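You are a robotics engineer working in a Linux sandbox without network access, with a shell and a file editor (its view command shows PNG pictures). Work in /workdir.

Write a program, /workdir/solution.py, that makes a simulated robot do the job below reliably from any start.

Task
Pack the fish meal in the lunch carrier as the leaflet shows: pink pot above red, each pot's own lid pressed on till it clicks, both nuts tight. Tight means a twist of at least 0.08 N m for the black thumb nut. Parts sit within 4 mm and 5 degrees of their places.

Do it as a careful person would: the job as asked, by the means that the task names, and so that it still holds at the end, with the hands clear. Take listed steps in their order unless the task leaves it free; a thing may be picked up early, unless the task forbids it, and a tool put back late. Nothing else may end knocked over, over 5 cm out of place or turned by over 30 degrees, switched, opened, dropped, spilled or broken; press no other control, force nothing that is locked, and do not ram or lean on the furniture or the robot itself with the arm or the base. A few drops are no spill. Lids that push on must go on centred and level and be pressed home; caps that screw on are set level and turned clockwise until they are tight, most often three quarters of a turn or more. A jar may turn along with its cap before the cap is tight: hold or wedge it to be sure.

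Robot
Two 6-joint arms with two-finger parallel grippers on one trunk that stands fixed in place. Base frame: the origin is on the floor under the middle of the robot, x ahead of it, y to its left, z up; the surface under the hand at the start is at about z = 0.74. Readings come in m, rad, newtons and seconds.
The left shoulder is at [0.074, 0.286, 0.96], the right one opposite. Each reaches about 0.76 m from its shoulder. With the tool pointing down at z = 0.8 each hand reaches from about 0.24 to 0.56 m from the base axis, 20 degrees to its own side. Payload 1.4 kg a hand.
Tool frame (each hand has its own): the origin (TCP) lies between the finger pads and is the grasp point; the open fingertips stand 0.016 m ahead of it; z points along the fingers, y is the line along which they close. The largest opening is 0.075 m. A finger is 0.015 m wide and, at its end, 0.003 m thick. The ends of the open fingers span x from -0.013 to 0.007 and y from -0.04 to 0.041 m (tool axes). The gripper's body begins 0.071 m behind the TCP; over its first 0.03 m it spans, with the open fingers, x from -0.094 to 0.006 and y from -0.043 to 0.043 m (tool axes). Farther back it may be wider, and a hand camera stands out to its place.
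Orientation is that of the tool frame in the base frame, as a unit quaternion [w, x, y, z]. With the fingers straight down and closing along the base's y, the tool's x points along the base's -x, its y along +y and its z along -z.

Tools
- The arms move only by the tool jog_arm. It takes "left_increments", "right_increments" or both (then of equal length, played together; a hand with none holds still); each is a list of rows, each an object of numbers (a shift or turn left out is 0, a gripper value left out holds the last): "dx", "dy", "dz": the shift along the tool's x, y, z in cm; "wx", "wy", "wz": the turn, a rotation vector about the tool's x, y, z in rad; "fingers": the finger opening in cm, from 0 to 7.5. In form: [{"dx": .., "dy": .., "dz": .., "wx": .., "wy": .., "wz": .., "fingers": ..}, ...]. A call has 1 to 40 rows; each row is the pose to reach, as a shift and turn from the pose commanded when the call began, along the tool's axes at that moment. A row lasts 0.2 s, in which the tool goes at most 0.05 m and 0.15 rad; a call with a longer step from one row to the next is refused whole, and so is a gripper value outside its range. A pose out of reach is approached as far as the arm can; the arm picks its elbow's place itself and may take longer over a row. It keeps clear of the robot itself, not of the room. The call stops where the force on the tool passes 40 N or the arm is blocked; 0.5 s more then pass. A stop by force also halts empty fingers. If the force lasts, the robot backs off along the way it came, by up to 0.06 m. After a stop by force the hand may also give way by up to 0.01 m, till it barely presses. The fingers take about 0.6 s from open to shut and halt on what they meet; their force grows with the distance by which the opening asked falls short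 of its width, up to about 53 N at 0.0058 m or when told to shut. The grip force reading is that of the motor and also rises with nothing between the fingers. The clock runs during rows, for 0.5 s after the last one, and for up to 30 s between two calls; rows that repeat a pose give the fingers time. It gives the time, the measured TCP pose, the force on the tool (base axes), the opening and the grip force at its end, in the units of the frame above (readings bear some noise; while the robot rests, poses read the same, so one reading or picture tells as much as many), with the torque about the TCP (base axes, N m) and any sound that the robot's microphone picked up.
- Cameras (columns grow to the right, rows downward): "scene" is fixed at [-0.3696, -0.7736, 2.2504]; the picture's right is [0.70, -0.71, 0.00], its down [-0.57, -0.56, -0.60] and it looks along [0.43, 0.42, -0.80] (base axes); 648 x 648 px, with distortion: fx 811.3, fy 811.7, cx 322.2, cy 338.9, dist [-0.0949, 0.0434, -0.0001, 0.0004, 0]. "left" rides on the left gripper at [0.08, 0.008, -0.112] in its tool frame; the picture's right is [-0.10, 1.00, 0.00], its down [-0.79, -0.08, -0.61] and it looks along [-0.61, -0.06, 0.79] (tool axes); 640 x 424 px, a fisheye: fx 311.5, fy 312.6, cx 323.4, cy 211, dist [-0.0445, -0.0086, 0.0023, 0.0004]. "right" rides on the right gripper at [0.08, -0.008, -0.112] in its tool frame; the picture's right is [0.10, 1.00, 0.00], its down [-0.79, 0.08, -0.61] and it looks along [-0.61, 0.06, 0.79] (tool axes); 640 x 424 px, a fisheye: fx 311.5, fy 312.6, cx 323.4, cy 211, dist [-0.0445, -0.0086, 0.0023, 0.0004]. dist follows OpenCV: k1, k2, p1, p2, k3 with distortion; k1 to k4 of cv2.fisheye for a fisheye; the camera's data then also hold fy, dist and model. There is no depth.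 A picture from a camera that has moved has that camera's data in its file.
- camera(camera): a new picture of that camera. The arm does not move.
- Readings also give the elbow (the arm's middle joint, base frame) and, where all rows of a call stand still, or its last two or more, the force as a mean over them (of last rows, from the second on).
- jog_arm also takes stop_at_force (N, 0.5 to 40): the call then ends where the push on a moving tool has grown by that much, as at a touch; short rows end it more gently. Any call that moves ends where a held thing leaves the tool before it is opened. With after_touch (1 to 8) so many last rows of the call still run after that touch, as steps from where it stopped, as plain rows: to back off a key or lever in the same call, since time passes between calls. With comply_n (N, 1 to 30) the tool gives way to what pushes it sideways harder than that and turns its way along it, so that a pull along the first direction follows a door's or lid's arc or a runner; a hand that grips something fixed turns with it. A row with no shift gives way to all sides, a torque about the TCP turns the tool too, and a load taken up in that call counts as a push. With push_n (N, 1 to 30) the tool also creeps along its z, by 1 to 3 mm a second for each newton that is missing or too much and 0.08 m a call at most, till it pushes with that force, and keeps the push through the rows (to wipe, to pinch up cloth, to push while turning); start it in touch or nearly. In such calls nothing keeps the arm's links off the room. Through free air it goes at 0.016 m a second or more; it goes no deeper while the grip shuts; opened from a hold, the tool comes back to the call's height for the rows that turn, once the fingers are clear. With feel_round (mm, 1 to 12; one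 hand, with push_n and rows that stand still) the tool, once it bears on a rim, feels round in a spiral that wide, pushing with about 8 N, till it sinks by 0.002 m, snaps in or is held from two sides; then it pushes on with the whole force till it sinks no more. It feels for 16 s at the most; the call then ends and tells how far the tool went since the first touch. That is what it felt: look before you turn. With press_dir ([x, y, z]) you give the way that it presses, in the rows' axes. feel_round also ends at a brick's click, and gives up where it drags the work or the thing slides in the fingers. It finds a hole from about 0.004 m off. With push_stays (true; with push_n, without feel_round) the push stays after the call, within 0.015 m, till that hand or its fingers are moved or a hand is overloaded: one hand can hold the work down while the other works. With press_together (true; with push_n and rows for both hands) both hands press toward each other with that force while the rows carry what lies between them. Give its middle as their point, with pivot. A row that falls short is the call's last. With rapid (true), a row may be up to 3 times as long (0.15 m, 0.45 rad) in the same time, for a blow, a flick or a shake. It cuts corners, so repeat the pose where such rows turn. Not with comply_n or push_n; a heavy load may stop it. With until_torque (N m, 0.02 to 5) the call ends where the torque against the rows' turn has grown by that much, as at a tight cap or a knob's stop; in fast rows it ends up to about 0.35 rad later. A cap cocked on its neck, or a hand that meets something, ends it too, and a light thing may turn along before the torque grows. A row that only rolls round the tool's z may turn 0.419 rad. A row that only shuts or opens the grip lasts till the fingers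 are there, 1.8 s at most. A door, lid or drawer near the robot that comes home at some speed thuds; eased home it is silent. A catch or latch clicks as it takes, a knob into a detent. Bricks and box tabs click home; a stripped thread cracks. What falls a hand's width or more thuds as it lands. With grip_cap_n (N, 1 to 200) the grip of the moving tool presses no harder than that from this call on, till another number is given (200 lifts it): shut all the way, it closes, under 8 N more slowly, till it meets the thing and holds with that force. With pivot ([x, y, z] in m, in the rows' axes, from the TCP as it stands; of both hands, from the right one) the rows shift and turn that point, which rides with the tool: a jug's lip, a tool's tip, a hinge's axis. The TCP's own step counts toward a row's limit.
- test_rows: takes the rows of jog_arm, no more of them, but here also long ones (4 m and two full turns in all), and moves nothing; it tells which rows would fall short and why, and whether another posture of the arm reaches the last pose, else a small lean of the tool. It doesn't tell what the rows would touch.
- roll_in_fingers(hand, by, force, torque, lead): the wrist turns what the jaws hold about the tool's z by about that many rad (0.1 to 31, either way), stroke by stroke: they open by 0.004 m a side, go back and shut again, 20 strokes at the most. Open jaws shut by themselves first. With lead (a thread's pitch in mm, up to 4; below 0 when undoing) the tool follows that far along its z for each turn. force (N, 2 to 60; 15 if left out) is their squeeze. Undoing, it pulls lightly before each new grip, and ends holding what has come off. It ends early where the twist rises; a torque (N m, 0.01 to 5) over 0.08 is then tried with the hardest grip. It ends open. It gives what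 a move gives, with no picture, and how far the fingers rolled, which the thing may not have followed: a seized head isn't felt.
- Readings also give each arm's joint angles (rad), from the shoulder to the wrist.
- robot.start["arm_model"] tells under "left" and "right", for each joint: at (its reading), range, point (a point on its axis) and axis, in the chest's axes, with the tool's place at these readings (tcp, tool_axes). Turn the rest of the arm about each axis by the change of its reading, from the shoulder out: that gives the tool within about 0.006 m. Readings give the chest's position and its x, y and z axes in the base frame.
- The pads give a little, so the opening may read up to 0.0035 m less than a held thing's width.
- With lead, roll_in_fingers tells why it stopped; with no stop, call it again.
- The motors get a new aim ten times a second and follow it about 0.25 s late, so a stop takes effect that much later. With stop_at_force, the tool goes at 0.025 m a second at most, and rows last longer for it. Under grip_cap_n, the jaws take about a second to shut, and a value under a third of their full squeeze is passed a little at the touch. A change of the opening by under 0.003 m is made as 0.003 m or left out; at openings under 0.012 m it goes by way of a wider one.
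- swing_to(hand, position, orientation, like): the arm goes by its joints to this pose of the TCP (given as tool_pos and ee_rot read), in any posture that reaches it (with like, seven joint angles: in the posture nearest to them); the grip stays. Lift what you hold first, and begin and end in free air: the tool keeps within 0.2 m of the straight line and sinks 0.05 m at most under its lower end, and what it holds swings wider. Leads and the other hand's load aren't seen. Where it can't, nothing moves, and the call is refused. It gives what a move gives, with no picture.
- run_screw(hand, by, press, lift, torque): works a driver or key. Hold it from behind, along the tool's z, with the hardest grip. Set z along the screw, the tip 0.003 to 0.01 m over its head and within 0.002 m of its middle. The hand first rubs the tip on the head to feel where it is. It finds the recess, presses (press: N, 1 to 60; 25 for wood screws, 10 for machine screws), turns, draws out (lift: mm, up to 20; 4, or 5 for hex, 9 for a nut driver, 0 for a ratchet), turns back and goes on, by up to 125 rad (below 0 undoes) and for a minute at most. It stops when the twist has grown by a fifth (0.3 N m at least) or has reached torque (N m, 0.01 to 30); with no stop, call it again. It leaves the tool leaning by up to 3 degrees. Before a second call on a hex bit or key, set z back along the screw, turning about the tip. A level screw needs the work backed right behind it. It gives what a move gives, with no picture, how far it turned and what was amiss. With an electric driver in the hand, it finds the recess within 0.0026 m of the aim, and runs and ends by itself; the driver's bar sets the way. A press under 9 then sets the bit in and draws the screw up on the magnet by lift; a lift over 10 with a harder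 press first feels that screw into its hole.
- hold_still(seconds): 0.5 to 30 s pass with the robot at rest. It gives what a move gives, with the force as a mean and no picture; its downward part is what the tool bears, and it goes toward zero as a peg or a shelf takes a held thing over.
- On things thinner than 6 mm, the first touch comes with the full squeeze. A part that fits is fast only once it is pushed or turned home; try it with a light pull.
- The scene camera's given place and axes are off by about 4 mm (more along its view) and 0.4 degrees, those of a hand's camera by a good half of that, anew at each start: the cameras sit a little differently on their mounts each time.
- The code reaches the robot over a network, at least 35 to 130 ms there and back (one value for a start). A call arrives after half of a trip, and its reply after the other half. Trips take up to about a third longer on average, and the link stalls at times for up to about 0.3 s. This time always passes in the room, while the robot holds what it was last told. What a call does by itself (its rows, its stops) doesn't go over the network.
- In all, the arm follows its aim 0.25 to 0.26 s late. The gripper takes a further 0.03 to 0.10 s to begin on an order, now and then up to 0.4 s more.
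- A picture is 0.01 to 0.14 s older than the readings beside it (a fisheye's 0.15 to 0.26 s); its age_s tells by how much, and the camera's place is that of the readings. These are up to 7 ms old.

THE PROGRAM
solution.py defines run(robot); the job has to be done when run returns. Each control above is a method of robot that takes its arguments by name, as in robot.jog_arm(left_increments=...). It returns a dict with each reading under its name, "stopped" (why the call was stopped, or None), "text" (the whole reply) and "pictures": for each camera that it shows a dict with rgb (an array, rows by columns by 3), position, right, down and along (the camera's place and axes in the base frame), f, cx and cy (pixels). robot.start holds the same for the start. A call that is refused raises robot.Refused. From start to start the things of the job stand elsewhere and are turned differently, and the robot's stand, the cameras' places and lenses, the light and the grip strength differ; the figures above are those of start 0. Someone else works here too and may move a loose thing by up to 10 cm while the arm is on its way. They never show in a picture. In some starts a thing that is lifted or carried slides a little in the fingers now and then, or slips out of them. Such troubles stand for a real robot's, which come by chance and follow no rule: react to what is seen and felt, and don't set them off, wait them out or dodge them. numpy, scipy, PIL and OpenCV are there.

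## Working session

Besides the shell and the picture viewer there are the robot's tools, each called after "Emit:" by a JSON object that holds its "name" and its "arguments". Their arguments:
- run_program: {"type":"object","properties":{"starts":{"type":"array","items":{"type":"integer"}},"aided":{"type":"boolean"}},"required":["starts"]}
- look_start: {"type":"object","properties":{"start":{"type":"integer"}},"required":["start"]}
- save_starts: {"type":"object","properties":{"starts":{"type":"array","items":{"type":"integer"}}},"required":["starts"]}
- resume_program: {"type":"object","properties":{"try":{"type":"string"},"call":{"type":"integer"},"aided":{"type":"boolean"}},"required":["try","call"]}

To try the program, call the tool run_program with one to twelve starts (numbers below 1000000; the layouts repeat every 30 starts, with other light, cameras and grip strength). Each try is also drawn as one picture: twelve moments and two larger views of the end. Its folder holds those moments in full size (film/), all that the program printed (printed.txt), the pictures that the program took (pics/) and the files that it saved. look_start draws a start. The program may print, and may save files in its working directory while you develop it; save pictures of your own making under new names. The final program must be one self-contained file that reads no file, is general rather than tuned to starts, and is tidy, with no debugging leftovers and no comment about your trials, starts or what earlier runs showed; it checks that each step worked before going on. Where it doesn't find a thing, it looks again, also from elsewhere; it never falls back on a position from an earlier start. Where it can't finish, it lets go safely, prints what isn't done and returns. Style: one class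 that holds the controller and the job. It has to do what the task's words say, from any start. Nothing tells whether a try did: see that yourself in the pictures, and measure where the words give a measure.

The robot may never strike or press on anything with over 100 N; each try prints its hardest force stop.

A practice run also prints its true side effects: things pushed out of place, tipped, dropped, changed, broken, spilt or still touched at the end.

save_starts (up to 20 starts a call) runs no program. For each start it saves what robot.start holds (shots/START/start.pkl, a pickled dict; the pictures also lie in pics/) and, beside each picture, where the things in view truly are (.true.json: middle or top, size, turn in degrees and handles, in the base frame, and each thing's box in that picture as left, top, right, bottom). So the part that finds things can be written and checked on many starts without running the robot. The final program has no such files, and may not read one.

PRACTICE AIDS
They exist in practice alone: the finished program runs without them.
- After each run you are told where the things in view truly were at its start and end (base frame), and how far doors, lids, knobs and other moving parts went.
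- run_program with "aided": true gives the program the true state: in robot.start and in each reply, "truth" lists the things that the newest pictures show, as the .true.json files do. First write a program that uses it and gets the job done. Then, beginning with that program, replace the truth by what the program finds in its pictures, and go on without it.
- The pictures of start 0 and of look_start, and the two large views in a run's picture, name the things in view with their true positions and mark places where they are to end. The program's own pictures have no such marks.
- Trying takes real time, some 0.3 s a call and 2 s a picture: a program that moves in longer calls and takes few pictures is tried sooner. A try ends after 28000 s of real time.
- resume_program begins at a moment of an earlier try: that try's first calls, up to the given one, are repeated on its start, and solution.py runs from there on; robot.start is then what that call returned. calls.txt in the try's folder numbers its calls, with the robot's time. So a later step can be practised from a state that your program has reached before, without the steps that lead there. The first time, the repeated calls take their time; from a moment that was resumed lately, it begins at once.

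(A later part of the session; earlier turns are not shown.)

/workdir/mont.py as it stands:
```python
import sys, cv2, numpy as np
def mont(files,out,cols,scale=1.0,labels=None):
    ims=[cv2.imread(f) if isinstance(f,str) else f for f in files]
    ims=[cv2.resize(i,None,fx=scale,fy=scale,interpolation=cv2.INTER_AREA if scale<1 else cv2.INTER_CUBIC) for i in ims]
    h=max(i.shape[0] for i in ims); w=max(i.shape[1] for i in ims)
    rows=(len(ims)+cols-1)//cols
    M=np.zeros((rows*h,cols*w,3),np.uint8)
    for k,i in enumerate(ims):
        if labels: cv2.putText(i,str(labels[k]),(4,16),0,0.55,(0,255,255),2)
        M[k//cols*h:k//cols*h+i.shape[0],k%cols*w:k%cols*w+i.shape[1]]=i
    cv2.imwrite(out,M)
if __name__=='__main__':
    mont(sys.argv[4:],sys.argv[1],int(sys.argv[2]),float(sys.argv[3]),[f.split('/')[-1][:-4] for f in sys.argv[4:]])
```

```bash
cd /workdir; cat parts/d_find.py; cat t6.py; cat dv.py
```

```text
# ---------------------------------------------------------------- calibrating and finding

def mount_from_fingers(hand, pictures, opening):
    """Where the camera sits on the tool, from where it sees the open fingers."""
    lightest = np.percentile([p["rgb"] for p in pictures], 75, axis=0).astype(np.uint8)
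    view = new_view({**pictures[0], "rgb": lightest}, camera_mount(hand), [])
    paths = [(np.array(FINGER_OUTLINE) * MM + (0, opening / 2, 0)) * (1, side, 1) for side in (1, -1)]
    fingers = SimpleNamespace(pose=np.eye(4), shape=shape([], (0, 0), 0, 0))
    fingers.shape.edges = [pair for path in paths for pair in zip(path, path[1:])]
    fit = Adjustment([view], [fingers], [(spread(2.5, 2.5, 0.1, 0.1), [(view, np.eye(6))])])
    fit.search(fit.slices[0])
    for reach in (1.5, 1.0, 0.7):
        fit.settle(reach)
    return view.pose


def matched_rays(views):
    """For each two views, the rays to the features that both show."""
    sift, features = cv2.SIFT_create(1200, contrastThreshold=0.012, enable_precise_upscale=True), []
    for view in views:
        mask = cv2.erode(view.mask, np.ones((9, 9)))
        mask[290:] = 0
        points, marks = sift.detectAndCompute(cv2.cvtColor(view.rgb, cv2.COLOR_RGB2GRAY), mask)
        if len(points) > 2:
            rays = to_rays(view, np.array([p.pt for p in points]))
            features.append((view, rays, np.sqrt(marks / marks.sum(1, keepdims=True))))
    pairs = []
    for (a, rays_a, marks_a), (b, rays_b, marks_b) in combinations(features, 2):
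        unlike = 1 - marks_a @ marks_b.T
        best, (first, second) = unlike.argmin(1), np.sort(unlike, axis=1)[:, :2].T
        good = (unlike.argmin(0)[best] == np.arange(len(best))) & (first < 0.55 * second)
        pairs.append((a, b, rays_a[good], rays_b[best[good]]))
    return pairs


def epipolar_equations(a, b, rays_a, rays_b, tolerance):
    """Normal equations for the twist of view a against view b that makes their rays meet."""
    u, v = rays_a @ a.pose[:3, :3].T, rays_b @ b.pose[:3, :3].T
    base = a.pose[:3, 3] - b.pose[:3, 3]
    normal = np.cross(u, v)
    scale = np.sqrt((np.cross(base, u) ** 2 + np.cross(base, v) ** 2).sum(1)) + 1e-9
    miss = normal @ base / scale
    normal = normal - np.outer(normal @ base, base) / (base @ base)
    rows = np.c_[normal, np.cross(a.pose[:3, 3], normal) + np.cross(u, np.cross(v, base))] / scale[:, None]
    weight = 1 / (2 * tolerance * (1 + (miss / tolerance) ** 2)) ** 2
    return a, b, rows.T @ (rows * weight[:, None]), -rows.T @ (weight * miss)


CELL = 1.5 * MM


def seen_from_above(views, box, level):
    """The views' mean edges and mean colours on a level plane; rows run along y, columns along x."""
    x, y = np.meshgrid(np.arange(box[0], box[1], CELL), np.arange(box[2], box[3], CELL))
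    coarse = cv2.resize(np.dstack([x, y, np.full_like(x, level)]), None, fx=0.25, fy=0.25)
    total, edges, colours = 1e-9, 0, 0
    for view in views:
        pixels = cv2.resize(to_pixels(view, coarse).astype(np.float32), x.shape[::-1])
        weight = sample(view.mask, pixels, cv2.INTER_NEAREST)[..., None] / np.float32(
            ((x - view.pose[0, 3]) ** 2 + (y - view.pose[1, 3]) ** 2 + 0.05)[..., None])
        flat = sample(view.rgb, pixels)
        total, edges, colours = total + weight, edges + weight * edge_field(flat), colours + weight * flat
    return np.float32(edges / (total + 3)), np.uint8(colours / total)


def rim_template(kind, yaw):
    """The edge field of a part's plainest rim."""
    form = SHAPES[kind]
    x, y = np.meshgrid(*[np.arange(-58, 59) * CELL] * 2)
    if kind == "handle":
        along, across = x * np.cos(yaw) + y * np.sin(yaw), y * np.cos(yaw) - x * np.sin(yaw)
        sides, ends = np.abs(across) - form.radius, np.abs(along) - 0.083
        miss, angle = np.maximum(sides, ends), yaw + np.pi / 2 * (sides > ends)
    else:
        miss, angle = np.hypot(x, y) - form.radius, np.arctan2(y, x)
    weight = np.exp(-0.5 * (miss / (1.7 * MM)) ** 2)
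    return np.float32(np.dstack([np.cos(2 * angle), np.sin(2 * angle)]) * (weight / weight.sum())[..., None])


def colour_of(thing, views, things):
    """Names the colour of a thing's top."""
    ring = np.exp(1j * np.arange(12) * np.pi / 6) * 0.6 * thing.shape.radius
    points = apply(thing.pose, np.c_[ring.real, ring.imag, np.full(12, thing.shape.level)])
    colours, drums = [np.empty((0, 3))], drums_of(things)
    for view in views:
        pixels = to_pixels(view, points)[None]
        seen = sample(view.mask, pixels, cv2.INTER_NEAREST)[0] > 0
        colours.append(sample(view.smooth, pixels)[0, seen & ~hidden(points, view.pose[:3, 3], drums)])
    colours = np.concatenate(colours)
    if not len(colours):
        return None
    hue, saturation, value = cv2.cvtColor(np.float32([[np.median(colours, axis=0) / 255]]), cv2.COLOR_RGB2HSV)[0, 0]
    if value < 0.4 and saturation < 0.3:
        return "black"
    miss = {name: abs(saturation * np.exp(1j * (hue - h) * DEG) - s) for name, (h, s) in TINTS.items()}
    return min(miss, key=miss.get)


def refine(thing, views, scenery, sigma):
    fit = Adjustment(views, [thing], [block(sigma, thing)], scenery)
    fit.search(fit.slices[0])
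    for reach in (1.5, 1.0):
        fit.settle(reach)


def candidates(kind, views, box):
    """The likeliest poses of a part that stands on the table or on a tray inside a box (x, x, y, y)."""
    box = np.add(box, (-0.07, 0.07, -0.07, 0.07))
    box[1::2] = box[::2] + (np.ceil((box[1::2] - box[::2]) / (4 * CELL)) * 4 - 0.5) * CELL
    foot = TABLE if kind == "frame" else TRAY
    edges = seen_from_above(views, box, foot + SHAPES[kind].level)[0]
    yaws = np.arange(0, 180, 3) * DEG
    votes = np.array([sum(cv2.filter2D(edges[..., i], -1, template[..., i]) for i in (0, 1))
                      for template in (rim_template(kind, yaw) for yaw in (yaws if kind == "handle" else [0]))])
    best = votes.max(0)
    peaks = sorted(np.argwhere(best == cv2.dilate(best, np.ones((15, 15)))), key=lambda peak: -best[tuple(peak)])
    return [upright((box[0] + column * CELL, box[2] + row * CELL, foot), yaws[votes[:, row, column].argmax()])
            for row, column in peaks[:60]]


def turn_to_fit(thing, views):
    """Turns a frame or tier so that its rods or ears lie on the pictures' edges."""
    drums = thing.shape.drums
    ears = SimpleNamespace(shape=shape(drums[np.abs(drums[:, 0]) > 0.05], (0, 0), 0, 0))
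    scores = {}
    for yaw in np.arange(0, 180, 2) * DEG:
        ears.pose = thing.pose = upright(thing.pose[:3, 3], yaw)
        lines = [outline(ears, view, drums_of([thing])) for view in views]
        scores[yaw] = sum(edge_match(line, line.view.edges[1]).sum() for line in lines if line)
    thing.pose = upright(thing.pose[:3, 3], max(scores, key=scores.get))


def nearest_views(views, pose, count):
    """The views that show a place best."""
    def distance(view):
        shown = sample(view.mask, to_pixels(view, pose[None, None, :3, 3]), cv2.INTER_NEAREST)[0, 0]
        return np.linalg.norm(view.pose[:3, 3] - pose[:3, 3]) + (not shown)
    return sorted(views, key=distance)[:count]


def detect(wanted, views, box, known):
    """Finds the wanted parts (kind, colour) inside a box, clear of the known things."""
    wanted, chosen = list(wanted), []
    for kinds in (("frame", "rice tier", "cup tier", "cover", "handle"), ("pot", "lid"), ("nut",)):
        found, around = [], known + chosen
        for kind in set(kinds) & {kind for kind, _ in wanted}:
            things = [new_thing(kind, pose) for pose in candidates(kind, views, box)]
            things = [t for t in things if all(room_between(t, other) > -0.012 for other in around)]
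            for thing in things[:4 + 2 * sum(k == kind for k, _ in wanted)]:
                near = nearest_views(views, thing.pose, 5)
                refine(thing, near, around, spread(2, 2.5, 0.3, 1.5))
                if kind in ("frame", "rice tier", "cup tier"):
                    turn_to_fit(thing, near)
                    refine(thing, near, around, spread(1, 1, 0.3, 1.5))
                if thing.shape.radius < 0.03 and thing.shape.round:
                    thing = new_thing(kind, thing.pose, colour_of(thing, near, around))
                found.append((support(thing, near, around + [thing]), thing))
        for score, thing in sorted(found, key=lambda entry: -entry[0]):
            clear = all(room_between(thing, other) > -0.005 for other in known + chosen)
            thing.score = score; thing.took = False; detect.found.append((score, thing))
            if score > 0.25 and clear and (thing.kind, thing.colour) in wanted:
                wanted.remove((thing.kind, thing.colour))
                chosen.append(thing); thing.took = True
    return chosen

detect.found = []
from dv import *
import glob,json,sys,vis
BOX=(0.17,0.82,-0.62,0.62)
def quat(p,q): return pose_of(p,Rotation.from_quat(np.roll(q,-1)).as_matrix())
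def load(s):
    L=pickle.load(open(f'runs/018_start{s}/log.pkl','rb')); F=sorted(glob.glob(f'runs/018_start{s}/pics/*_[lr]*.png'))[2:]; S=[]
    for n,k,rep in L:
        if 't' in rep: r=rep
        if n=='camera':
            p=dict(rep['pic']); p['rgb']=cv2.imread(F[len(S)])[...,::-1].copy(); h=k['camera']
            tool=pose_of(p['position'],Rotation.from_matrix(np.array([p['right'],p['down'],p['along']]).T).as_matrix())@inverse(camera_mount(h))
            S.append((h,p,backward(h,tool),r))
    return S
def calibrate(V,things,pairs,cal,mount,rounds):
    B=[]
    for h in SIDE:
        M=[]
        for v in V:
            if v.hand==h:
                T,tw=forward(h,v.q+cal[h][:6]); M.append((v,np.c_[tw,np.eye(6)[:,:3],about(T[:3,3])@np.kron(np.eye(2),T[:3,:3])]))
        B.append((np.r_[np.array([.5,.4,.5,3,2.5,3])*DEG,.01,.01,.005,spread(.5,.5,.25,.25)],M))
    B+=[(np.array([.1,.1,.12,.17,.14,.12])*DEG,[(v,forward(v.hand,v.q)[1])]) for v in V]
    for t in things: t.pose=upright([*t.pose[:2,3],TABLE if t.kind=='frame' else TRAY-.0005],yaw_of(t.pose))
    B+=[block(spread(5,1.5,.3,3),t) for t in things]
    A=Adjustment(V,things,B); A.values[:30]=np.r_[cal['left'],cal['right']]; A.values[30:30+6*len(V)]=np.concatenate([v.n for v in V])
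    for tol in rounds:
        A.settle(1.5,[epipolar_equations(*p,tol) for p in pairs])
        for h,s in zip(SIDE,A.slices): cal[h]=A.values[s].copy()
        for v,s in zip(V,A.slices[2:]):
            c=cal[v.hand]; v.n=A.values[s].copy(); v.pose=shift(*c[6:9])@forward(v.hand,v.q+c[:6]+v.n)[0]@screw(c[9:])@mount[v.hand]
def compare(T,s,full=False):
    TT=[from_truth(t) for t in vis.truth(s) if known(t)]; E=[]
    for t in T:
        c=[u for u in TT if u.name==t.name]
        if not c: continue
        u=min(c,key=lambda u:apart(u.pose,t.pose)); E.append((t,u))
    ok=[(t,u) for t,u in E if apart(t.pose,u.pose)<0.03]; bad=[t.name for t,u in E if apart(t.pose,u.pose)>=0.03]
    a=np.array([complex(*t.pose[:2,3]) for t,u in ok]); b=np.array([complex(*u.pose[:2,3]) for t,u in ok]); k=((a-a.mean())*np.conj(b-b.mean())).sum()/(abs(b-b.mean())**2).sum()
    r=abs((a-a.mean())-k/abs(k)*(b-b.mean()))*1e3; dz=np.array([t.pose[2,3]-u.pose[2,3] for t,u in ok])*1e3; dy=[wrap(yaw_of(t.pose)-yaw_of(u.pose)-np.angle(k),np.pi)/DEG for t,u in ok if not t.shape.round]
    print('  n',len(T),'bad',bad,'shift',np.round((a.mean()-b.mean())*1e3,1),'rot %.2f scale %.3f'%(np.angle(k)/DEG,abs(k)),'res %.1f/%.1f'%(r.mean(),r.max()),'dz %.1f %.1f %.1f'%(dz.min(),dz.mean(),dz.max()),'yaw',np.round(dy,1))
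    if full: print('    ',[(t.name,round(float(x),1),round(float(z),1)) for (t,u),x,z in zip(ok,r,dz) if x>2.5 or abs(z-dz.mean())>2.2])
if __name__=='__main__':
  for s in map(int,sys.argv[1:]):
    t0=time.time(); S=load(s); mount={h:mount_from_fingers(h,[p for g,p,q,r in S if g==h],.0752) for h in SIDE}; V=[]
    for h,p,q,r in S:
        T=forward(h,q)[0]; o=OTHER[h]; v=new_view(p,T@mount[h],[(T,.0752),(quat(r[o+'_tool_pos'],r[o+'_ee_rot']),.0752)]); v.hand=h; v.q=q; v.n=np.zeros(6); V.append(v)
    pairs=matched_rays(V); cal={h:np.zeros(15) for h in SIDE}; calibrate(V,[],pairs,cal,mount,[max(.04*.7**i,.0012) for i in range(14)]); t1=time.time()
    detect.found=[]; T=detect(PARTS,V,BOX,[]); t2=time.time()
    print(s,'pairs',sum(len(p[2]) for p in pairs),'t %.0f %.0f'%(t1-t0,t2-t1),'min taken',sorted((round(float(t.score),2),t.name) for t in T)[:2],'best rejected',sorted([(round(float(sc),2),t.name) for sc,t in detect.found if not t.took and all(apart(t.pose,u.pose)>.02 for u in T)])[::-1][:1])
    dz=np.median([t.pose[2,3] for t in T])-TRAY
    for h in SIDE: cal[h][8]-=dz
    for v in V: v.pose=shift(z=-dz)@v.pose
    calibrate(V,T,pairs,cal,mount,[.0012]*5); compare(T,s,True); pickle.dump((cal,mount,[v.pose for v in V],T),open(f'tmp/S{s}.pkl','wb'))
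    TT=[from_truth(t) for t in vis.truth(s) if known(t)]; sh=np.median([t.pose[:3,3]-min(TT,key=lambda u:apart(u.pose,t.pose)).pose[:3,3] for t in T],axis=0)
    for u in TT: u.pose=shift(*sh)@u.pose
    for u in sorted(TT,key=lambda u:u.name):
        if min(apart(u.pose,t.pose) for t in T)>.02: print('  ??',u.name,u.pose[:3,3],[i for i,p in enumerate(candidates(u.kind,V,BOX)) if apart(p,u.pose)<.01],[(sc,t.name) for sc,t in detect.found if apart(t.pose,u.pose)<.02])
    print('  missing',[u.name for u in TT if min(apart(u.pose,t.pose) for t in T)>.02])
    if len(sys.argv)==2: pickle.dump((V,T),open('tmp/VT.pkl','wb'))
"""dev helpers for the vision core"""
import pickle, time
from base import logpics, cal12
from packer import *
from mont import mont
np.set_printoptions(precision=2,suppress=True,linewidth=200)
KIND={'carrier frame':'frame','rice tier':'rice tier','cup tier':'cup tier','round carrier cover':'cover','carrier handle':'handle','black thumb nut':'nut'}
def from_truth(t):
    n=t['name']; k=KIND.get(n) or n.split()[-1]; col=n.split()[0] if k in('pot','lid','nut') else None
    th=new_thing(k,upright([t['centre'][0],t['centre'][1],t['centre'][2]-SHAPES[k].height/2],t['yaw']*DEG),col); th.t=t
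    if t['tilt']==0: th.pose[2,3]=t['foot_top_z'][0]
    return th
def logview(c):
    hands=[(pose_of(*c.tool[h]),c.r[h+'_gripper_width']) for h in SIDE]
    v=new_view(c.d,pose_of(c.p,c.R),hands); v.hand=c.h; v.tools=dict(zip(SIDE,hands)); return v
def overlay(view,things,only=None,s=2,box=None,gam=0.8):
    im=cv2.resize((255*(view.rgb[...,::-1]/255)**gam).astype(np.uint8),None,fx=s,fy=s,interpolation=cv2.INTER_CUBIC); D=drums_of(things)
    for t in (only or things):
        l=outline(t,view,D)
        if l:
            m=edge_match(l,view.edges[0])[0]
            for u,k in zip(l.pixels,m): cv2.circle(im,tuple(np.round(((u+.5)*s-.5)*16).astype(int)),14,(0,255,255) if k>0.35 else (255,0,255),-1,cv2.LINE_AA,4)
    c=cv2.findContours(cv2.resize(view.mask,None,fx=s,fy=s,interpolation=cv2.INTER_NEAREST),cv2.RETR_LIST,cv2.CHAIN_APPROX_NONE)[0]; cv2.drawContours(im,c,-1,(255,128,0))
    return im if box is None else im[int(box[1]*s):int(box[3]*s),int(box[0]*s):int(box[2]*s)].copy()
def known(t): return t['name'] in KIND or t['name'].split()[-1] in('pot','lid')
```

```bash
cd /workdir; cat base.py
```

```text
"""Experiment harness with fixed calibration (dev only)."""
import sys,time,pickle
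sys.path.insert(0,'/workdir')
from vis import *
np.set_printoptions(precision=4,suppress=True,linewidth=200)
class Base:
    def __init__(s,robot,cal=None):
        s.robot=robot; s.r=robot.start; s.log=[]; s.cal=cal or {h:np.zeros(15) for h in SG}
        s.cmd={h:s.read(h) for h in SG}; s.t0=time.time()
    def read(s,h): return np.array(s.r[h+'_tool_pos']),q2R(s.r[h+'_ee_rot'])
    def q(s,h): return ik(h,*s.read(h))
    def pose(s,h):
        p,R=fk(h,s.q(h)+s.cal[h][:6]); return p+s.cal[h][6:9],R
    def toq(s,h,p,R):
        q=ik(h,np.array(p)-s.cal[h][6:9],R)
        if q is None: raise RuntimeError(f'no reach {h} {p}')
        return q-s.cal[h][:6]
    def call(s,name,**k):
        r=getattr(s.robot,name)(**k); s.log.append((name,k,{a:b for a,b in r.items() if a!='pictures'}))
        if 't' in r: s.r=r
        extra=[l for l in r['text'].split('\n') if not l.startswith(('t:','left_','right_','chest','left joints','right joints','taken'))]
        if r['stopped'] or extra: print(' *',len(s.log),name,r['stopped'],extra)
        return r
    def swing(s,h,p,R):
        s.cmd[h]=fk(h,s.toq(h,p,R)); return s.call('swing_to',hand=h,position=s.cmd[h][0].tolist(),orientation=R2q(s.cmd[h][1]))
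    def rows(s,h,poses,fingers=None,**k):
        p0,R0=s.cmd[h]; rows=[]
        for p,R in poses:
            d=(p-p0)@R0*100; w=Rot.from_matrix(R0.T@R).as_rotvec(); row=dict(zip(('dx','dy','dz','wx','wy','wz'),map(float,(*d,*w))))
            if fingers is not None: row['fingers']=fingers*100
            rows.append(row)
        r=s.call('jog_arm',**{h+'_increments':rows},**k); s.cmd[h]=s.read(h) if r['stopped'] else poses[-1]; return r
    def move(s,h,p,R=None,step=0.03,hold=0,**k):
        p0,R0=fk(h,ik(h,*s.cmd[h])+s.cal[h][:6]); p0=p0+s.cal[h][6:9]; R=R0 if R is None else R; p=np.array(p,float)
        w=Rot.from_matrix(R@R0.T).as_rotvec(); n=int(max(np.linalg.norm(p-p0)/step,np.linalg.norm(w)/0.12))+1
        P=[fk(h,s.toq(h,p0+(p-p0)*t,rv(w*t)@R0)) for t in np.arange(1,n+1)/n]; P+=[P[-1]]*hold
        for i in range(0,len(P),40):
            r=s.rows(h,P[i:i+40],**k)
            if r['stopped']: break
        return r
    def grip(s,h,w,**k): return s.rows(h,[s.cmd[h]]*2,fingers=w,**k)
    def pic(s,h):
        r=s.call('camera',camera=h); s.log[-1][2]['pic']={k:v for k,v in r['pictures'][h].items()}; return r
    def show(s,h,tag=''):
        p,R=s.pose(h); print(tag,'t',s.r['t'],'p',p,'F',s.r[h+'_ft_force'],'T',s.r[h+'_ft_torque'],'w',s.r[h+'_gripper_width'],s.r[h+'_grasp_force'])
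    def save(s): pickle.dump(s.log,open('log.pkl','wb')); print('real',time.time()-s.t0)
def cal12():
    r=np.radians
    return {'left':np.r_[r([-0.48,0.24,0.38,3.52,-2.29,2.19]),np.array([16.35+2.5,2.3+2,-4.09])/1e3,np.array([-1.02,-0.56,-2.65])/1e3,r([-0.08,-0.35,0])],
            'right':np.r_[r([0.15,0.33,0.2,1.88,0.8,1.81]),np.array([6.8+2.5,-0.55,-3.58])/1e3,np.array([-1.55,1.03,0.26])/1e3,r([0,-0.09,0])]}
MOUNT={h:(np.array([.0795,.0078*SG[h],-.1114]),Rot.from_euler('ZYX',[90+5.6*SG[h],0,-37.73],degrees=True).as_matrix()) for h in SG}
def logpics(run,cal):
    L=pickle.load(open(f'runs/{run}/log.pkl','rb')); out=[]; r=None
    for n,k,rep in L:
        if 't' in rep: r=rep
        if n=='camera' and r is not None:
            c=Cam(rep['pic']); h=k['camera']; c.h=h; c.r=r; c.truth=rep.get('truth',[]); c.tool={}
            for g in SG:
                p,R=fk(g,ik(g,np.array(r[g+'_tool_pos']),q2R(r[g+'_ee_rot']))+cal[g][:6]); c.tool[g]=(p+cal[g][6:9],R)
            if h!='scene':
                R=c.R@MOUNT[h][1].T; p,R=fk(h,ik(h,c.p-R@MOUNT[h][0],R)+cal[h][:6]); p=p+cal[h][6:9]; c.tool[h]=(p,R)
                c.p=p+R@(MOUNT[h][0]+cal[h][9:12]); c.R=R@rv(cal[h][12:15])@MOUNT[h][1]
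            out.append(c)
    return out
def rect(c,o,ex,ey,xr,yr,s=3000,grid=0.02,gam=1):
    X,Y=np.meshgrid(np.arange(xr[0],xr[1],1/s),np.arange(yr[0],yr[1],1/s)); uv=c.proj(np.array(o)+X[...,None]*ex+Y[...,None]*ey).astype(np.float32)
    im=cv2.remap(c.rgb[...,::-1].copy(),uv[...,0],uv[...,1],cv2.INTER_CUBIC); im=(255*(im/255)**gam).astype(np.uint8)
    if grid:
        for x in np.arange(np.ceil(xr[0]/grid),xr[1]/grid)*grid:
            u=int(round((x-xr[0])*s)); im[::4,u:u+1]=(0,255,255); cv2.putText(im,'%d'%round(x*1e3),(u+1,im.shape[0]-3),0,0.35,(0,255,255))
        for y in np.arange(np.ceil(yr[0]/grid),yr[1]/grid)*grid:
            u=int(round((y-yr[0])*s)); im[u:u+1,::4]=(0,255,255); cv2.putText(im,'%d'%round(y*1e3),(1,u-2),0,0.35,(0,255,255))
    return im
```

```bash
cd /workdir; cat exp2.py; echo ------; cat solution.py; ls runs | head -50
```

```text
from exp import *
class Y(X):
    def tr(s,name,near=None,r=None):
        if name!='cup tier': return super().tr(name,near,r)
        T=[t for t in s.last['truth'] if name in t['name']]; T.sort(key=lambda t:np.linalg.norm(np.array(t['centre'])-s.pose('left')[0]-s.pose('left')[1]@[0,0.06,0.02])); return T[0] if T else None
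    def T(s,name,near=None):
        t=s.tr(name,near)
        if t: s.__dict__.setdefault('mem',{})[name]=t
        return t or s.mem[name]
    def frame(s):
        f=s.T('frame'); return np.array([*f['centre'][:2],0]),d((f['yaw']+90)%180-90)
    def call(s,name,**k):
        r=super().call(name,**k)
        for t in r.get('truth',[]): s.__dict__.setdefault('mem',{})[t['name']]=t
        if 'frame' in ' '.join(s.__dict__.get('mem',{})): s.mem['frame']=s.mem['carrier frame']
        return r
def tier2(b,name,at,level,weight=1.8):
    h='left'
    for k in range(3):
        hd=d(-19); R=tool_R(hd,d(20)); g=np.array([*at,0.79])+0.0603*u(hd-np.pi/2)
        b.swing(h,g+0.05*Z,R); b.grip(h,0.018); b.pic(h); t=b.pt(name,g); at=t['centre'][:2]; hd=d((t['yaw']+90)%180-90+30); R=tool_R(hd,d(20)); g=np.array([*at,0.79])+0.0603*u(hd-np.pi/2)
        b.move(h,g+0.03*Z,R); b.fine(h,g,tol=0.001,step=0.02); b.pic(h); t=b.pt(name,g)
        if np.linalg.norm(np.array(t['centre'][:2])-at)<0.004: break
        at=t['centre'][:2]; b.move(h,g+0.05*Z)
    b.grip(h,0); b.pt(name,g)
    b.load[h]=(weight,np.array([0,0.06,0.02])); b.move(h,g+0.07*Z,step=0.015); b.se(h); b.pic(h); b.pt(name,g)
    b.move(h,[0.38,0.2,0.99]); b.pic(h); F,a=b.frame(); hd=a+d(30); R=tool_R(hd,d(20)); g=F+0.0603*u(hd-np.pi/2)
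    b.move(h,g+0.99*Z,R); g[2]=0.944; b.fine(h,g); b.pic(h); tier3(b,name,level)
def tier3(b,name,level):
    h='left'; F,a=b.frame()
    for k in range(3):
        t=b.pt(name,F); p,R=b.pose(h); c=np.array(t['centre']); dy=d((np.degrees(a)-t['yaw']+90)%180-90)
        if k and np.abs((F-c)[:2]).max()<0.0005 and abs(dy)<0.01: break
        g=np.r_[F[:2],0.919]+Rz(dy)@(p-c); b.fine(h,g,Rz(dy)@b.aim[h][1])
    b.pic(h)
    b.move(h,g-0.02*Z,step=0.005); b.se(h); b.pt(name,F)
    if b.err(h)[0][2]<-0.007: raise RuntimeError('blocked')
    zf=0.794+0.046*level
    b.move(h,[g[0],g[1],zf+0.008],step=0.01); b.se(h); b.pt(name,F); b.pt('frame')
    b.load[h]=(0,np.zeros(3)); b.move(h,[g[0],g[1],zf],step=0.004); b.se(h); b.pt(name,F); b.pic(h)
    b.grip(h,0.014); b.pt(name,F); b.move(h,[g[0],g[1],0.97]); b.pic(h); b.pt(name,F); b.pt('frame')
    b.swing(h,[0.3,0.25,0.97],tool_R(d(-30),d(10)))
def pick(b,h,name,at,dz,opening,cap,pitch=22,hd=None,weight=0.3):
    at=np.array([*at,0.]); hd=np.arctan2(at[1]-0.3*SG[h],at[0]-0.06) if hd is None else d(hd); R=tool_R(hd,d(pitch)); tip=R@[-0.003,0,0.016]
    b.swing(h,at+0.86*Z,R); b.grip(h,opening); b.pic(h)
    for k in range(3):
        t=b.pt(name,at); at=np.array([*t['centre'][:2],t['foot_top_z'][1]-dz]); g=at-tip
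        b.move(h,g+(dz+0.012)*Z); b.fine(h,g,tol=0.001,step=0.015); b.pic(h); t=b.pt(name,at)
        if np.linalg.norm(np.array(t['centre'][:2])-at[:2])<0.004: break
        b.move(h,g+0.06*Z)
    b.rows(h,[b.cmd[h]]*2,fingers=0,grip_cap_n=cap); b.se(h); b.pt(name,at)
    b.load[h]=(weight,np.zeros(3)); b.move(h,g+0.06*Z,step=0.02); b.se(h); b.pic(h); return b.pt(name,at)
def over(b,h,name,c,R,zs):
    t=b.pt(name,c); p,R0=b.pose(h); off=(np.array(t['centre'])-p)@R0; print('    in hand',off*1e3)
    b.move(h,[*p[:2],zs] if np.hypot(p[0]-0.06,p[1]-0.3*SG[h])<0.48 else [0.42,-0.25,zs]); g=c-R@off; b.move(h,[g[0],g[1],zs],R); b.pic(h); return g
def servo(b,h,name,c):
    for k in range(3):
        t=b.pt(name,c); e=c-np.array(t['centre'])
        if k and np.abs(e[:2]).max()<0.0008: break
        g=b.pose(h)[0]+e; b.fine(h,g)
    return g
def pot(b,col,at,level,side):
    h='right'; name=col+' dip pot'; pick(b,h,name,at,0.010,0.062,12)
    F,a=b.frame(); hd=a+np.pi/2; R=tool_R(hd,d(22)); z=0.748+0.046*level; c=F+side*0.0285*u(hd)+(z+0.075)*Z
    over(b,h,name,c,R,z+0.13); F,a=b.frame(); c=F+side*0.0285*u(hd)+(z+0.075)*Z; servo(b,h,name,c); b.pic(h)
    c[2]=z+0.032; g=servo(b,h,name,c); b.pic(h)
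    for dz in (0.006,0.012,0.018): b.move(h,g-dz*Z,step=0.005); b.se(h); b.pt(name)
    b.load[h]=(0,np.zeros(3)); b.grip(h,0.054); b.pt(name); b.move(h,g+0.06*Z,step=0.02); b.pic(h); b.pt(name); b.pt('frame'); b.move(h,[g[0],g[1],z+0.13]); b.move(h,[0.3,-0.15,z+0.13])
def lid(b,col,at,level):
    h='right'; name=col+' dip lid'; pick(b,h,name,at,0.0075,0.068,12,weight=0.1)
    F,a=b.frame(); hd=a+np.pi/2; R=tool_R(hd,d(22)); z=0.748+0.046*level; t=b.T(col+' dip pot'); top=t['foot_top_z'][1]; c=np.array([*t['centre'][:2],top+0.03])
    over(b,h,name,c,R,z+0.13); t=b.T(col+' dip pot'); c=np.array([*t['centre'][:2],top+0.03]); servo(b,h,name,c); b.pic(h)
    c[2]=top+0.009; g=servo(b,h,name,c); b.pic(h)
    for dz in (0.005,0.01,0.015): b.move(h,g-dz*Z,step=0.005); b.se(h); b.pt(name)
    g=g-0.008*Z
    for f in (4,8,12,16):
        b.load[h]=(-f,np.array([-0.003,0,0.016])); b.move(h,g,hold=1); b.se(h,f); b.pt(name)
    b.load[h]=(0,np.zeros(3)); b.move(h,g+0.002*Z,hold=1); b.grip(h,0.059); b.pt(name); b.move(h,g+0.05*Z,step=0.02); b.pic(h); b.pt(name); b.pt('frame')
    t=b.T(name); b.grip(h,0,grip_cap_n=200); g=np.array([*t['centre'][:2],t['foot_top_z'][1]])-R@[-0.003,0,0.019]; b.fine(h,g+0.004*Z); b.move(h,g)
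    for f in (4,8,12,16,20,24,28):
        b.load[h]=(-f,np.array([-0.003,0,0.016])); r=b.move(h,g,hold=1); b.se(h,f); b.pt(name)
        if 'click' in r['text']: break
    for f in (f*2/3,f/3,0): b.load[h]=(-f,np.array([-0.003,0,0.016])); b.move(h,g)
    b.move(h,g+0.05*Z); b.pic(h); b.pt(name); b.pt('frame'); b.move(h,[g[0],g[1],z+0.13]); b.move(h,[0.3,-0.15,z+0.13])

def _move(s,h,p,R=None,step=0.03,hold=0,turn=0.11,**k):
    p0,R0=s.aim[h]; R=R0 if R is None else R; p=np.array(p,float)
    w=Rot.from_matrix(R@R0.T).as_rotvec(); off=ik(h,*s.cmd[h])-s.qc(h,p0,R0); pe,Re=fk(h,s.qc(h,p,R))
    n=int(max(np.linalg.norm(p-p0)/step,np.linalg.norm(w)/turn,np.linalg.norm(pe-s.cmd[h][0])/0.035,Rot.from_matrix(Re@s.cmd[h][1].T).magnitude()/0.12))+1
    P=[fk(h,s.qc(h,p0+(p-p0)*t,rv(w*t)@R0)+off*(1-t)) for t in np.arange(1,n+1)/n]; P+=[P[-1]]*hold; s.aim[h]=(p,R)
    for i in range(0,len(P),40):
        r=s.rows(h,P[i:i+40],**k)
        if r['stopped']: s.aim[h]=s.pose(h); break
    return r
Y.move=_move
TIP=np.array([-0.003,0,0.016])
def lid(b,col,at,level):
    h='right'; name=col+' dip lid'; pick(b,h,name,at,0.0075,0.068,12,weight=0.1)
    F,a=b.frame(); hd=a+np.pi/2; R=tool_R(hd,d(22)); z=0.748+0.046*level; t=b.T(col+' dip pot'); top=t['foot_top_z'][1]; c=np.array([*t['centre'][:2],top+0.03])
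    over(b,h,name,c,R,z+0.13); t=b.T(col+' dip pot'); c=np.array([*t['centre'][:2],top+0.03]); inw=(F-c)*[1,1,0]; inw*=0.004/np.linalg.norm(inw); g=servo(b,h,name,c+inw); b.pic(h)
    b.move(h,g-0.018*Z,step=0.008); b.pt(name); g=g-inw-0.021*Z; b.move(h,g,step=0.003); b.pt(name); b.pic(h); b.pt(col+' dip pot')
    for dz in (0.005,0.01): b.move(h,g-dz*Z,step=0.005); b.se(h); b.pt(name)
    g=g-0.01*Z
    for f in (3,6,9,12,16,20):
        b.load[h]=(-f,TIP); r=b.move(h,g,hold=1); b.se(h,f); b.pt(name)
        if 'snap' in r['text']: break
    b.load[h]=(0,np.zeros(3)); b.move(h,g,hold=1); b.grip(h,0.059); b.pt(name); b.move(h,g+0.05*Z,step=0.02); b.pic(h); b.pt(name); b.pt('frame')
    b.move(h,[g[0],g[1],z+0.13]); b.move(h,[0.3,-0.15,z+0.13])
def cover(b,at):
    h='left'; name='cover'; pick(b,h,name,at,0.011,0.04,25,pitch=15,hd=-50,weight=1)
    F,a=b.frame(); R=tool_R(a,d(15)); t=b.pt(name); p,R0=b.pose(h); off=(np.array(t['centre'])-p)@R0; print(off)
    b.move(h,[0.33,0.2,0.97]); b.pic(h); c=F+0.95*Z; b.move(h,c-R@off,R); b.pic(h); F,a=b.frame(); g=servo(b,h,name,F+0.915*Z); b.pic(h); b.pic('right')
    for dz in (0.008,0.016,0.024,0.03): b.move(h,g-dz*Z,step=0.005); b.se(h); b.pt(name)
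    b.load[h]=(0,np.zeros(3)); b.move(h,g-0.02*Z); b.grip(h,0.04); b.move(h,g+0.04*Z); b.pic(h); b.pt(name); b.pt('frame'); b.swing(h,[0.27,0.13,0.98],tool_R(d(-48),d(10))); b.grip(h,0)
def handle(b,at):
    h='right'; name='handle'; HR=lambda hd: Rz(hd)@Rx(d(-18))@Ry(d(5))@DOWN
    R=HR(d(90)); g=np.array([*at,0.744+0.036]); b.swing(h,g+0.08*Z,R); b.grip(h,0.04); b.pic(h); t=b.pt(name); R=HR(d(t['yaw']%180)); g=np.array([*t['centre'][:2],t['foot_top_z'][0]+0.036])-R@[-0.003,0,0.006]
    b.move(h,g+0.03*Z,R); b.fine(h,g); b.pic(h); b.pt(name); b.grip(h,0,grip_cap_n=200); b.se(h); b.pt(name); b.load[h]=(1,np.zeros(3)); b.move(h,g+0.07*Z); b.pic(h); b.pt(name); b.se(h); handle2(b)
def handle2(b):
    h='right'; name='handle'; HR=lambda hd: Rz(hd)@Rx(d(-18))@Ry(d(5))@DOWN
    F,a=b.frame(); b.move(h,[0.3,-0.2,1.0]); b.move(h,F+0.99*Z,HR(a+np.pi)); b.pic(h); b.pic('left'); F,a=b.frame()
    for k in range(4):
        t=b.pt(name,F); p,R=b.pose(h); c=np.array(t['centre']); dy=d((np.degrees(a)-t['yaw']+90)%180-90)
        if k and np.abs((F-c)[:2]).max()<0.0005 and abs(dy)<0.01: break
        g=np.r_[F[:2],0.954]+Rz(dy)@(p-c); b.fine(h,g,Rz(dy)@b.aim[h][1])
    b.pic(h); b.pic('left')
    for dz in (0.005,0.01,0.016,0.022,0.03,0.04): b.move(h,g-dz*Z,step=0.005); b.se(h); b.pt(name)
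    b.pic(h); b.pic('left'); b.load[h]=(0,np.zeros(3)); b.move(h,b.pose(h)[0]); b.grip(h,0.035); b.move(h,g+0.03*Z); b.pic(h); b.pic('left'); b.pt(name); b.pt('frame'); b.move(h,[0.3,-0.2,1.0])
def press(b,col,drag=0):
    h='right'; name=col+' dip lid'; F,a=b.frame(); hd=a+np.pi/2; R=tool_R(hd,d(22)); t=b.pt(name)
    g=np.array([*t['centre'][:2],0.880])-R@[-0.003,0,0.019]; b.move(h,g+0.03*Z,R); b.fine(h,g+0.01*Z); b.pic(h); b.move(h,g); b.se(h); b.pt(name)
    if drag:
        b.load[h]=(-3,TIP); b.move(h,g); b.se(h); b.pt(name); g=g-drag*u(hd); b.move(h,g,step=0.002); b.se(h); b.pt(name)
    for f in (8,16,20,24,28,32):
        b.load[h]=(-f,TIP); r=b.move(h,g,hold=1); b.se(h,f); b.pt(name)
        if 'snap' in r['text']: break
    b.load[h]=(0,np.zeros(3)); b.move(h,g); b.move(h,g+0.04*Z); b.pic(h); b.pt(name); b.pt('frame')

def nut(b,at,side,hd=None,pitch=12):
    h='right'; name='nut'; pick(b,h,name,at,0.009,0.042,20,pitch=pitch,hd=hd,weight=0.1)
    F,a=b.frame(); P=F+side*0.072*u(a); hd=np.arctan2(P[1]+0.3,P[0]-0.06); R=tool_R(hd+0.7,d(pitch))
    t=b.pt(name,b.pose(h)[0]); p,R0=b.pose(h); off=(np.array(t['centre'])-p)@R0; print('in hand',off*1e3)
    b.move(h,[0.33,-0.25,0.97]); b.move(h,P+0.955*Z-R@off,R); b.pic(h); b.pic('left'); g=servo(b,h,name,P+0.940*Z); b.pic(h); b.pic('left')
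    for dz in (0.004,0.008,0.012,0.018): b.move(h,g-dz*Z,step=0.005); b.se(h); t=b.pt(name,P)
    b.pic(h); b.pic('left'); return off
def strokes(b,side,n,pitch=12,first=True):
    h='right'; name='nut'; F,a=b.frame(); P=F+side*0.072*u(a); hd=np.arctan2(P[1]+0.3,P[0]-0.06)
    for k in range(n):
        t=b.pt(name,P); c=np.array(t['centre']); p,R=b.pose(h); off=(c-p)@R; R0=b.aim[h][1]
        for j in range(2):
            Ps=[]
            for x in np.linspace(j*0.7,(j+1)*0.7,8)[1:]:
                R=Rz(-x)@R0; Ps.append(fk(h,b.qc(h,c-0.005*Z-R@off,R)))
            b.aim[h]=(c-0.005*Z-R@off,R); b.rows(h,Ps); b.se(h); b.pt(name,P)
        b.pt('frame'); b.grip(h,0.034); t=b.pt(name,P); c=np.array(t['centre']); Ps=[]
        off=np.array([-0.003,0,0.015])
        for x in np.linspace(1.4,0,12)[1:]:
            R=Rz(-x)@R0; Ps.append(fk(h,b.qc(h,c-R@off,R)))
        b.aim[h]=(c-R@off,R); b.rows(h,Ps); b.pic(h); b.grip(h,0,grip_cap_n=20)
def strokes2(b,side,n,pitch=12,cap=10,A=1.05):
    h='right'; name='nut'; F,a=b.frame(); P=F+side*0.072*u(a); hd=np.arctan2(P[1]+0.3,P[0]-0.06); off=np.array([-0.002,0,0.009]); b.load[h]=(0,np.zeros(3)); b.bias[h]=np.zeros(6)
    def arc(c,x0,x1,**k):
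        m=int(abs(x1-x0)/0.14)+1; Ps=[]
        for x in np.linspace(x0,x1,m+1)[1:]:
            R=tool_R(hd+x,d(pitch)); Ps.append(fk(h,b.qc(h,c-R@off,R)))
        b.aim[h]=(c-R@off,R); return b.rows(h,Ps,**k)
    b.grip(h,0.036); t=b.pt(name,P); c=np.array(t['centre']); R=tool_R(hd+A,d(pitch)); b.move(h,c-R@off+0.01*Z,R); b.move(h,c-R@off)
    for k in range(n):
        b.grip(h,0,grip_cap_n=cap); r=arc(c,A,-A); e=(ik(h,*b.cmd[h])-b.q(h))*1e3; t=b.tr(name,P); f=b.tr('frame')
        print(k,'z %.4f'%b.pose(h)[0][2],e.round(),b.r[h+'_ft_torque'],b.r[h+'_gripper_width'],b.r[h+'_grasp_force'],t['centre'],t['yaw'],t['foot_top_z'],f['centre'],f['yaw'],b.r['t'])
        b.grip(h,0.036); c=np.array(b.tr(name,P)['centre']); arc(c,-A,A)
        if k%6==5: b.pic(h)
------
import sys; sys.path.insert(0,'/workdir')
from base import *
d=np.radians
VIEWS=[(0.32,0.32,0.98,0,0,0),(0.29,0.33,0.95,80,5,-10),(0.42,0.38,0.92,55,25,0),(0.42,0.33,0.93,-5,18,0),(0.36,0.32,0.89,20,38,0),(0.34,0.22,0.98,-65,8,12),(0.33,0.13,1.0,-5,14,-10),(0.33,0.15,0.99,45,15,10)]
def pose(h,v):
    s=SG[h]; return np.array([v[0],s*v[1],v[2]]),Rz(-s*d(v[3]))@Rx(-s*d(v[5]))@Ry(-d(v[4]))@DOWN
def go(b,h,p,R):
    q0=ik(h,*b.cmd[h]); q1=ik(h,p,R); n=2
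    while True:
        P=[fk(h,q0+(q1-q0)*t) for t in np.arange(n+1)/n]
        if all(np.linalg.norm(a[0]-c[0])<0.045 and Rot.from_matrix(a[1]@c[1].T).magnitude()<0.14 for a,c in zip(P,P[1:])): break
        n+=1
    b.rows(h,P[1:]+[P[-1]]*2)
def run(robot):
  b=Base(robot)
  try:
    for h in SG: b.swing(h,*b.read(h)); go(b,h,*pose(h,VIEWS[0]))
    for h in SG:
        for v in VIEWS: go(b,h,*pose(h,v)); b.pic(h); b.log[-1][2]['pic'].pop('rgb')
        go(b,h,*pose(h,VIEWS[0]))
  finally: b.save()
002_start1
003_start0
004_start0
005_start0
005_start12
006_start12
007_start12
008_start12
009_start12
010_start12
011_start12
012_start12
013_start0
013_start12
014_start12
015_start12
016_start12
017_start12
018_start0
018_start1
018_start11
018_start12
018_start14
018_start15
018_start18
018_start2
018_start5
018_start6
018_start7
018_start9
```

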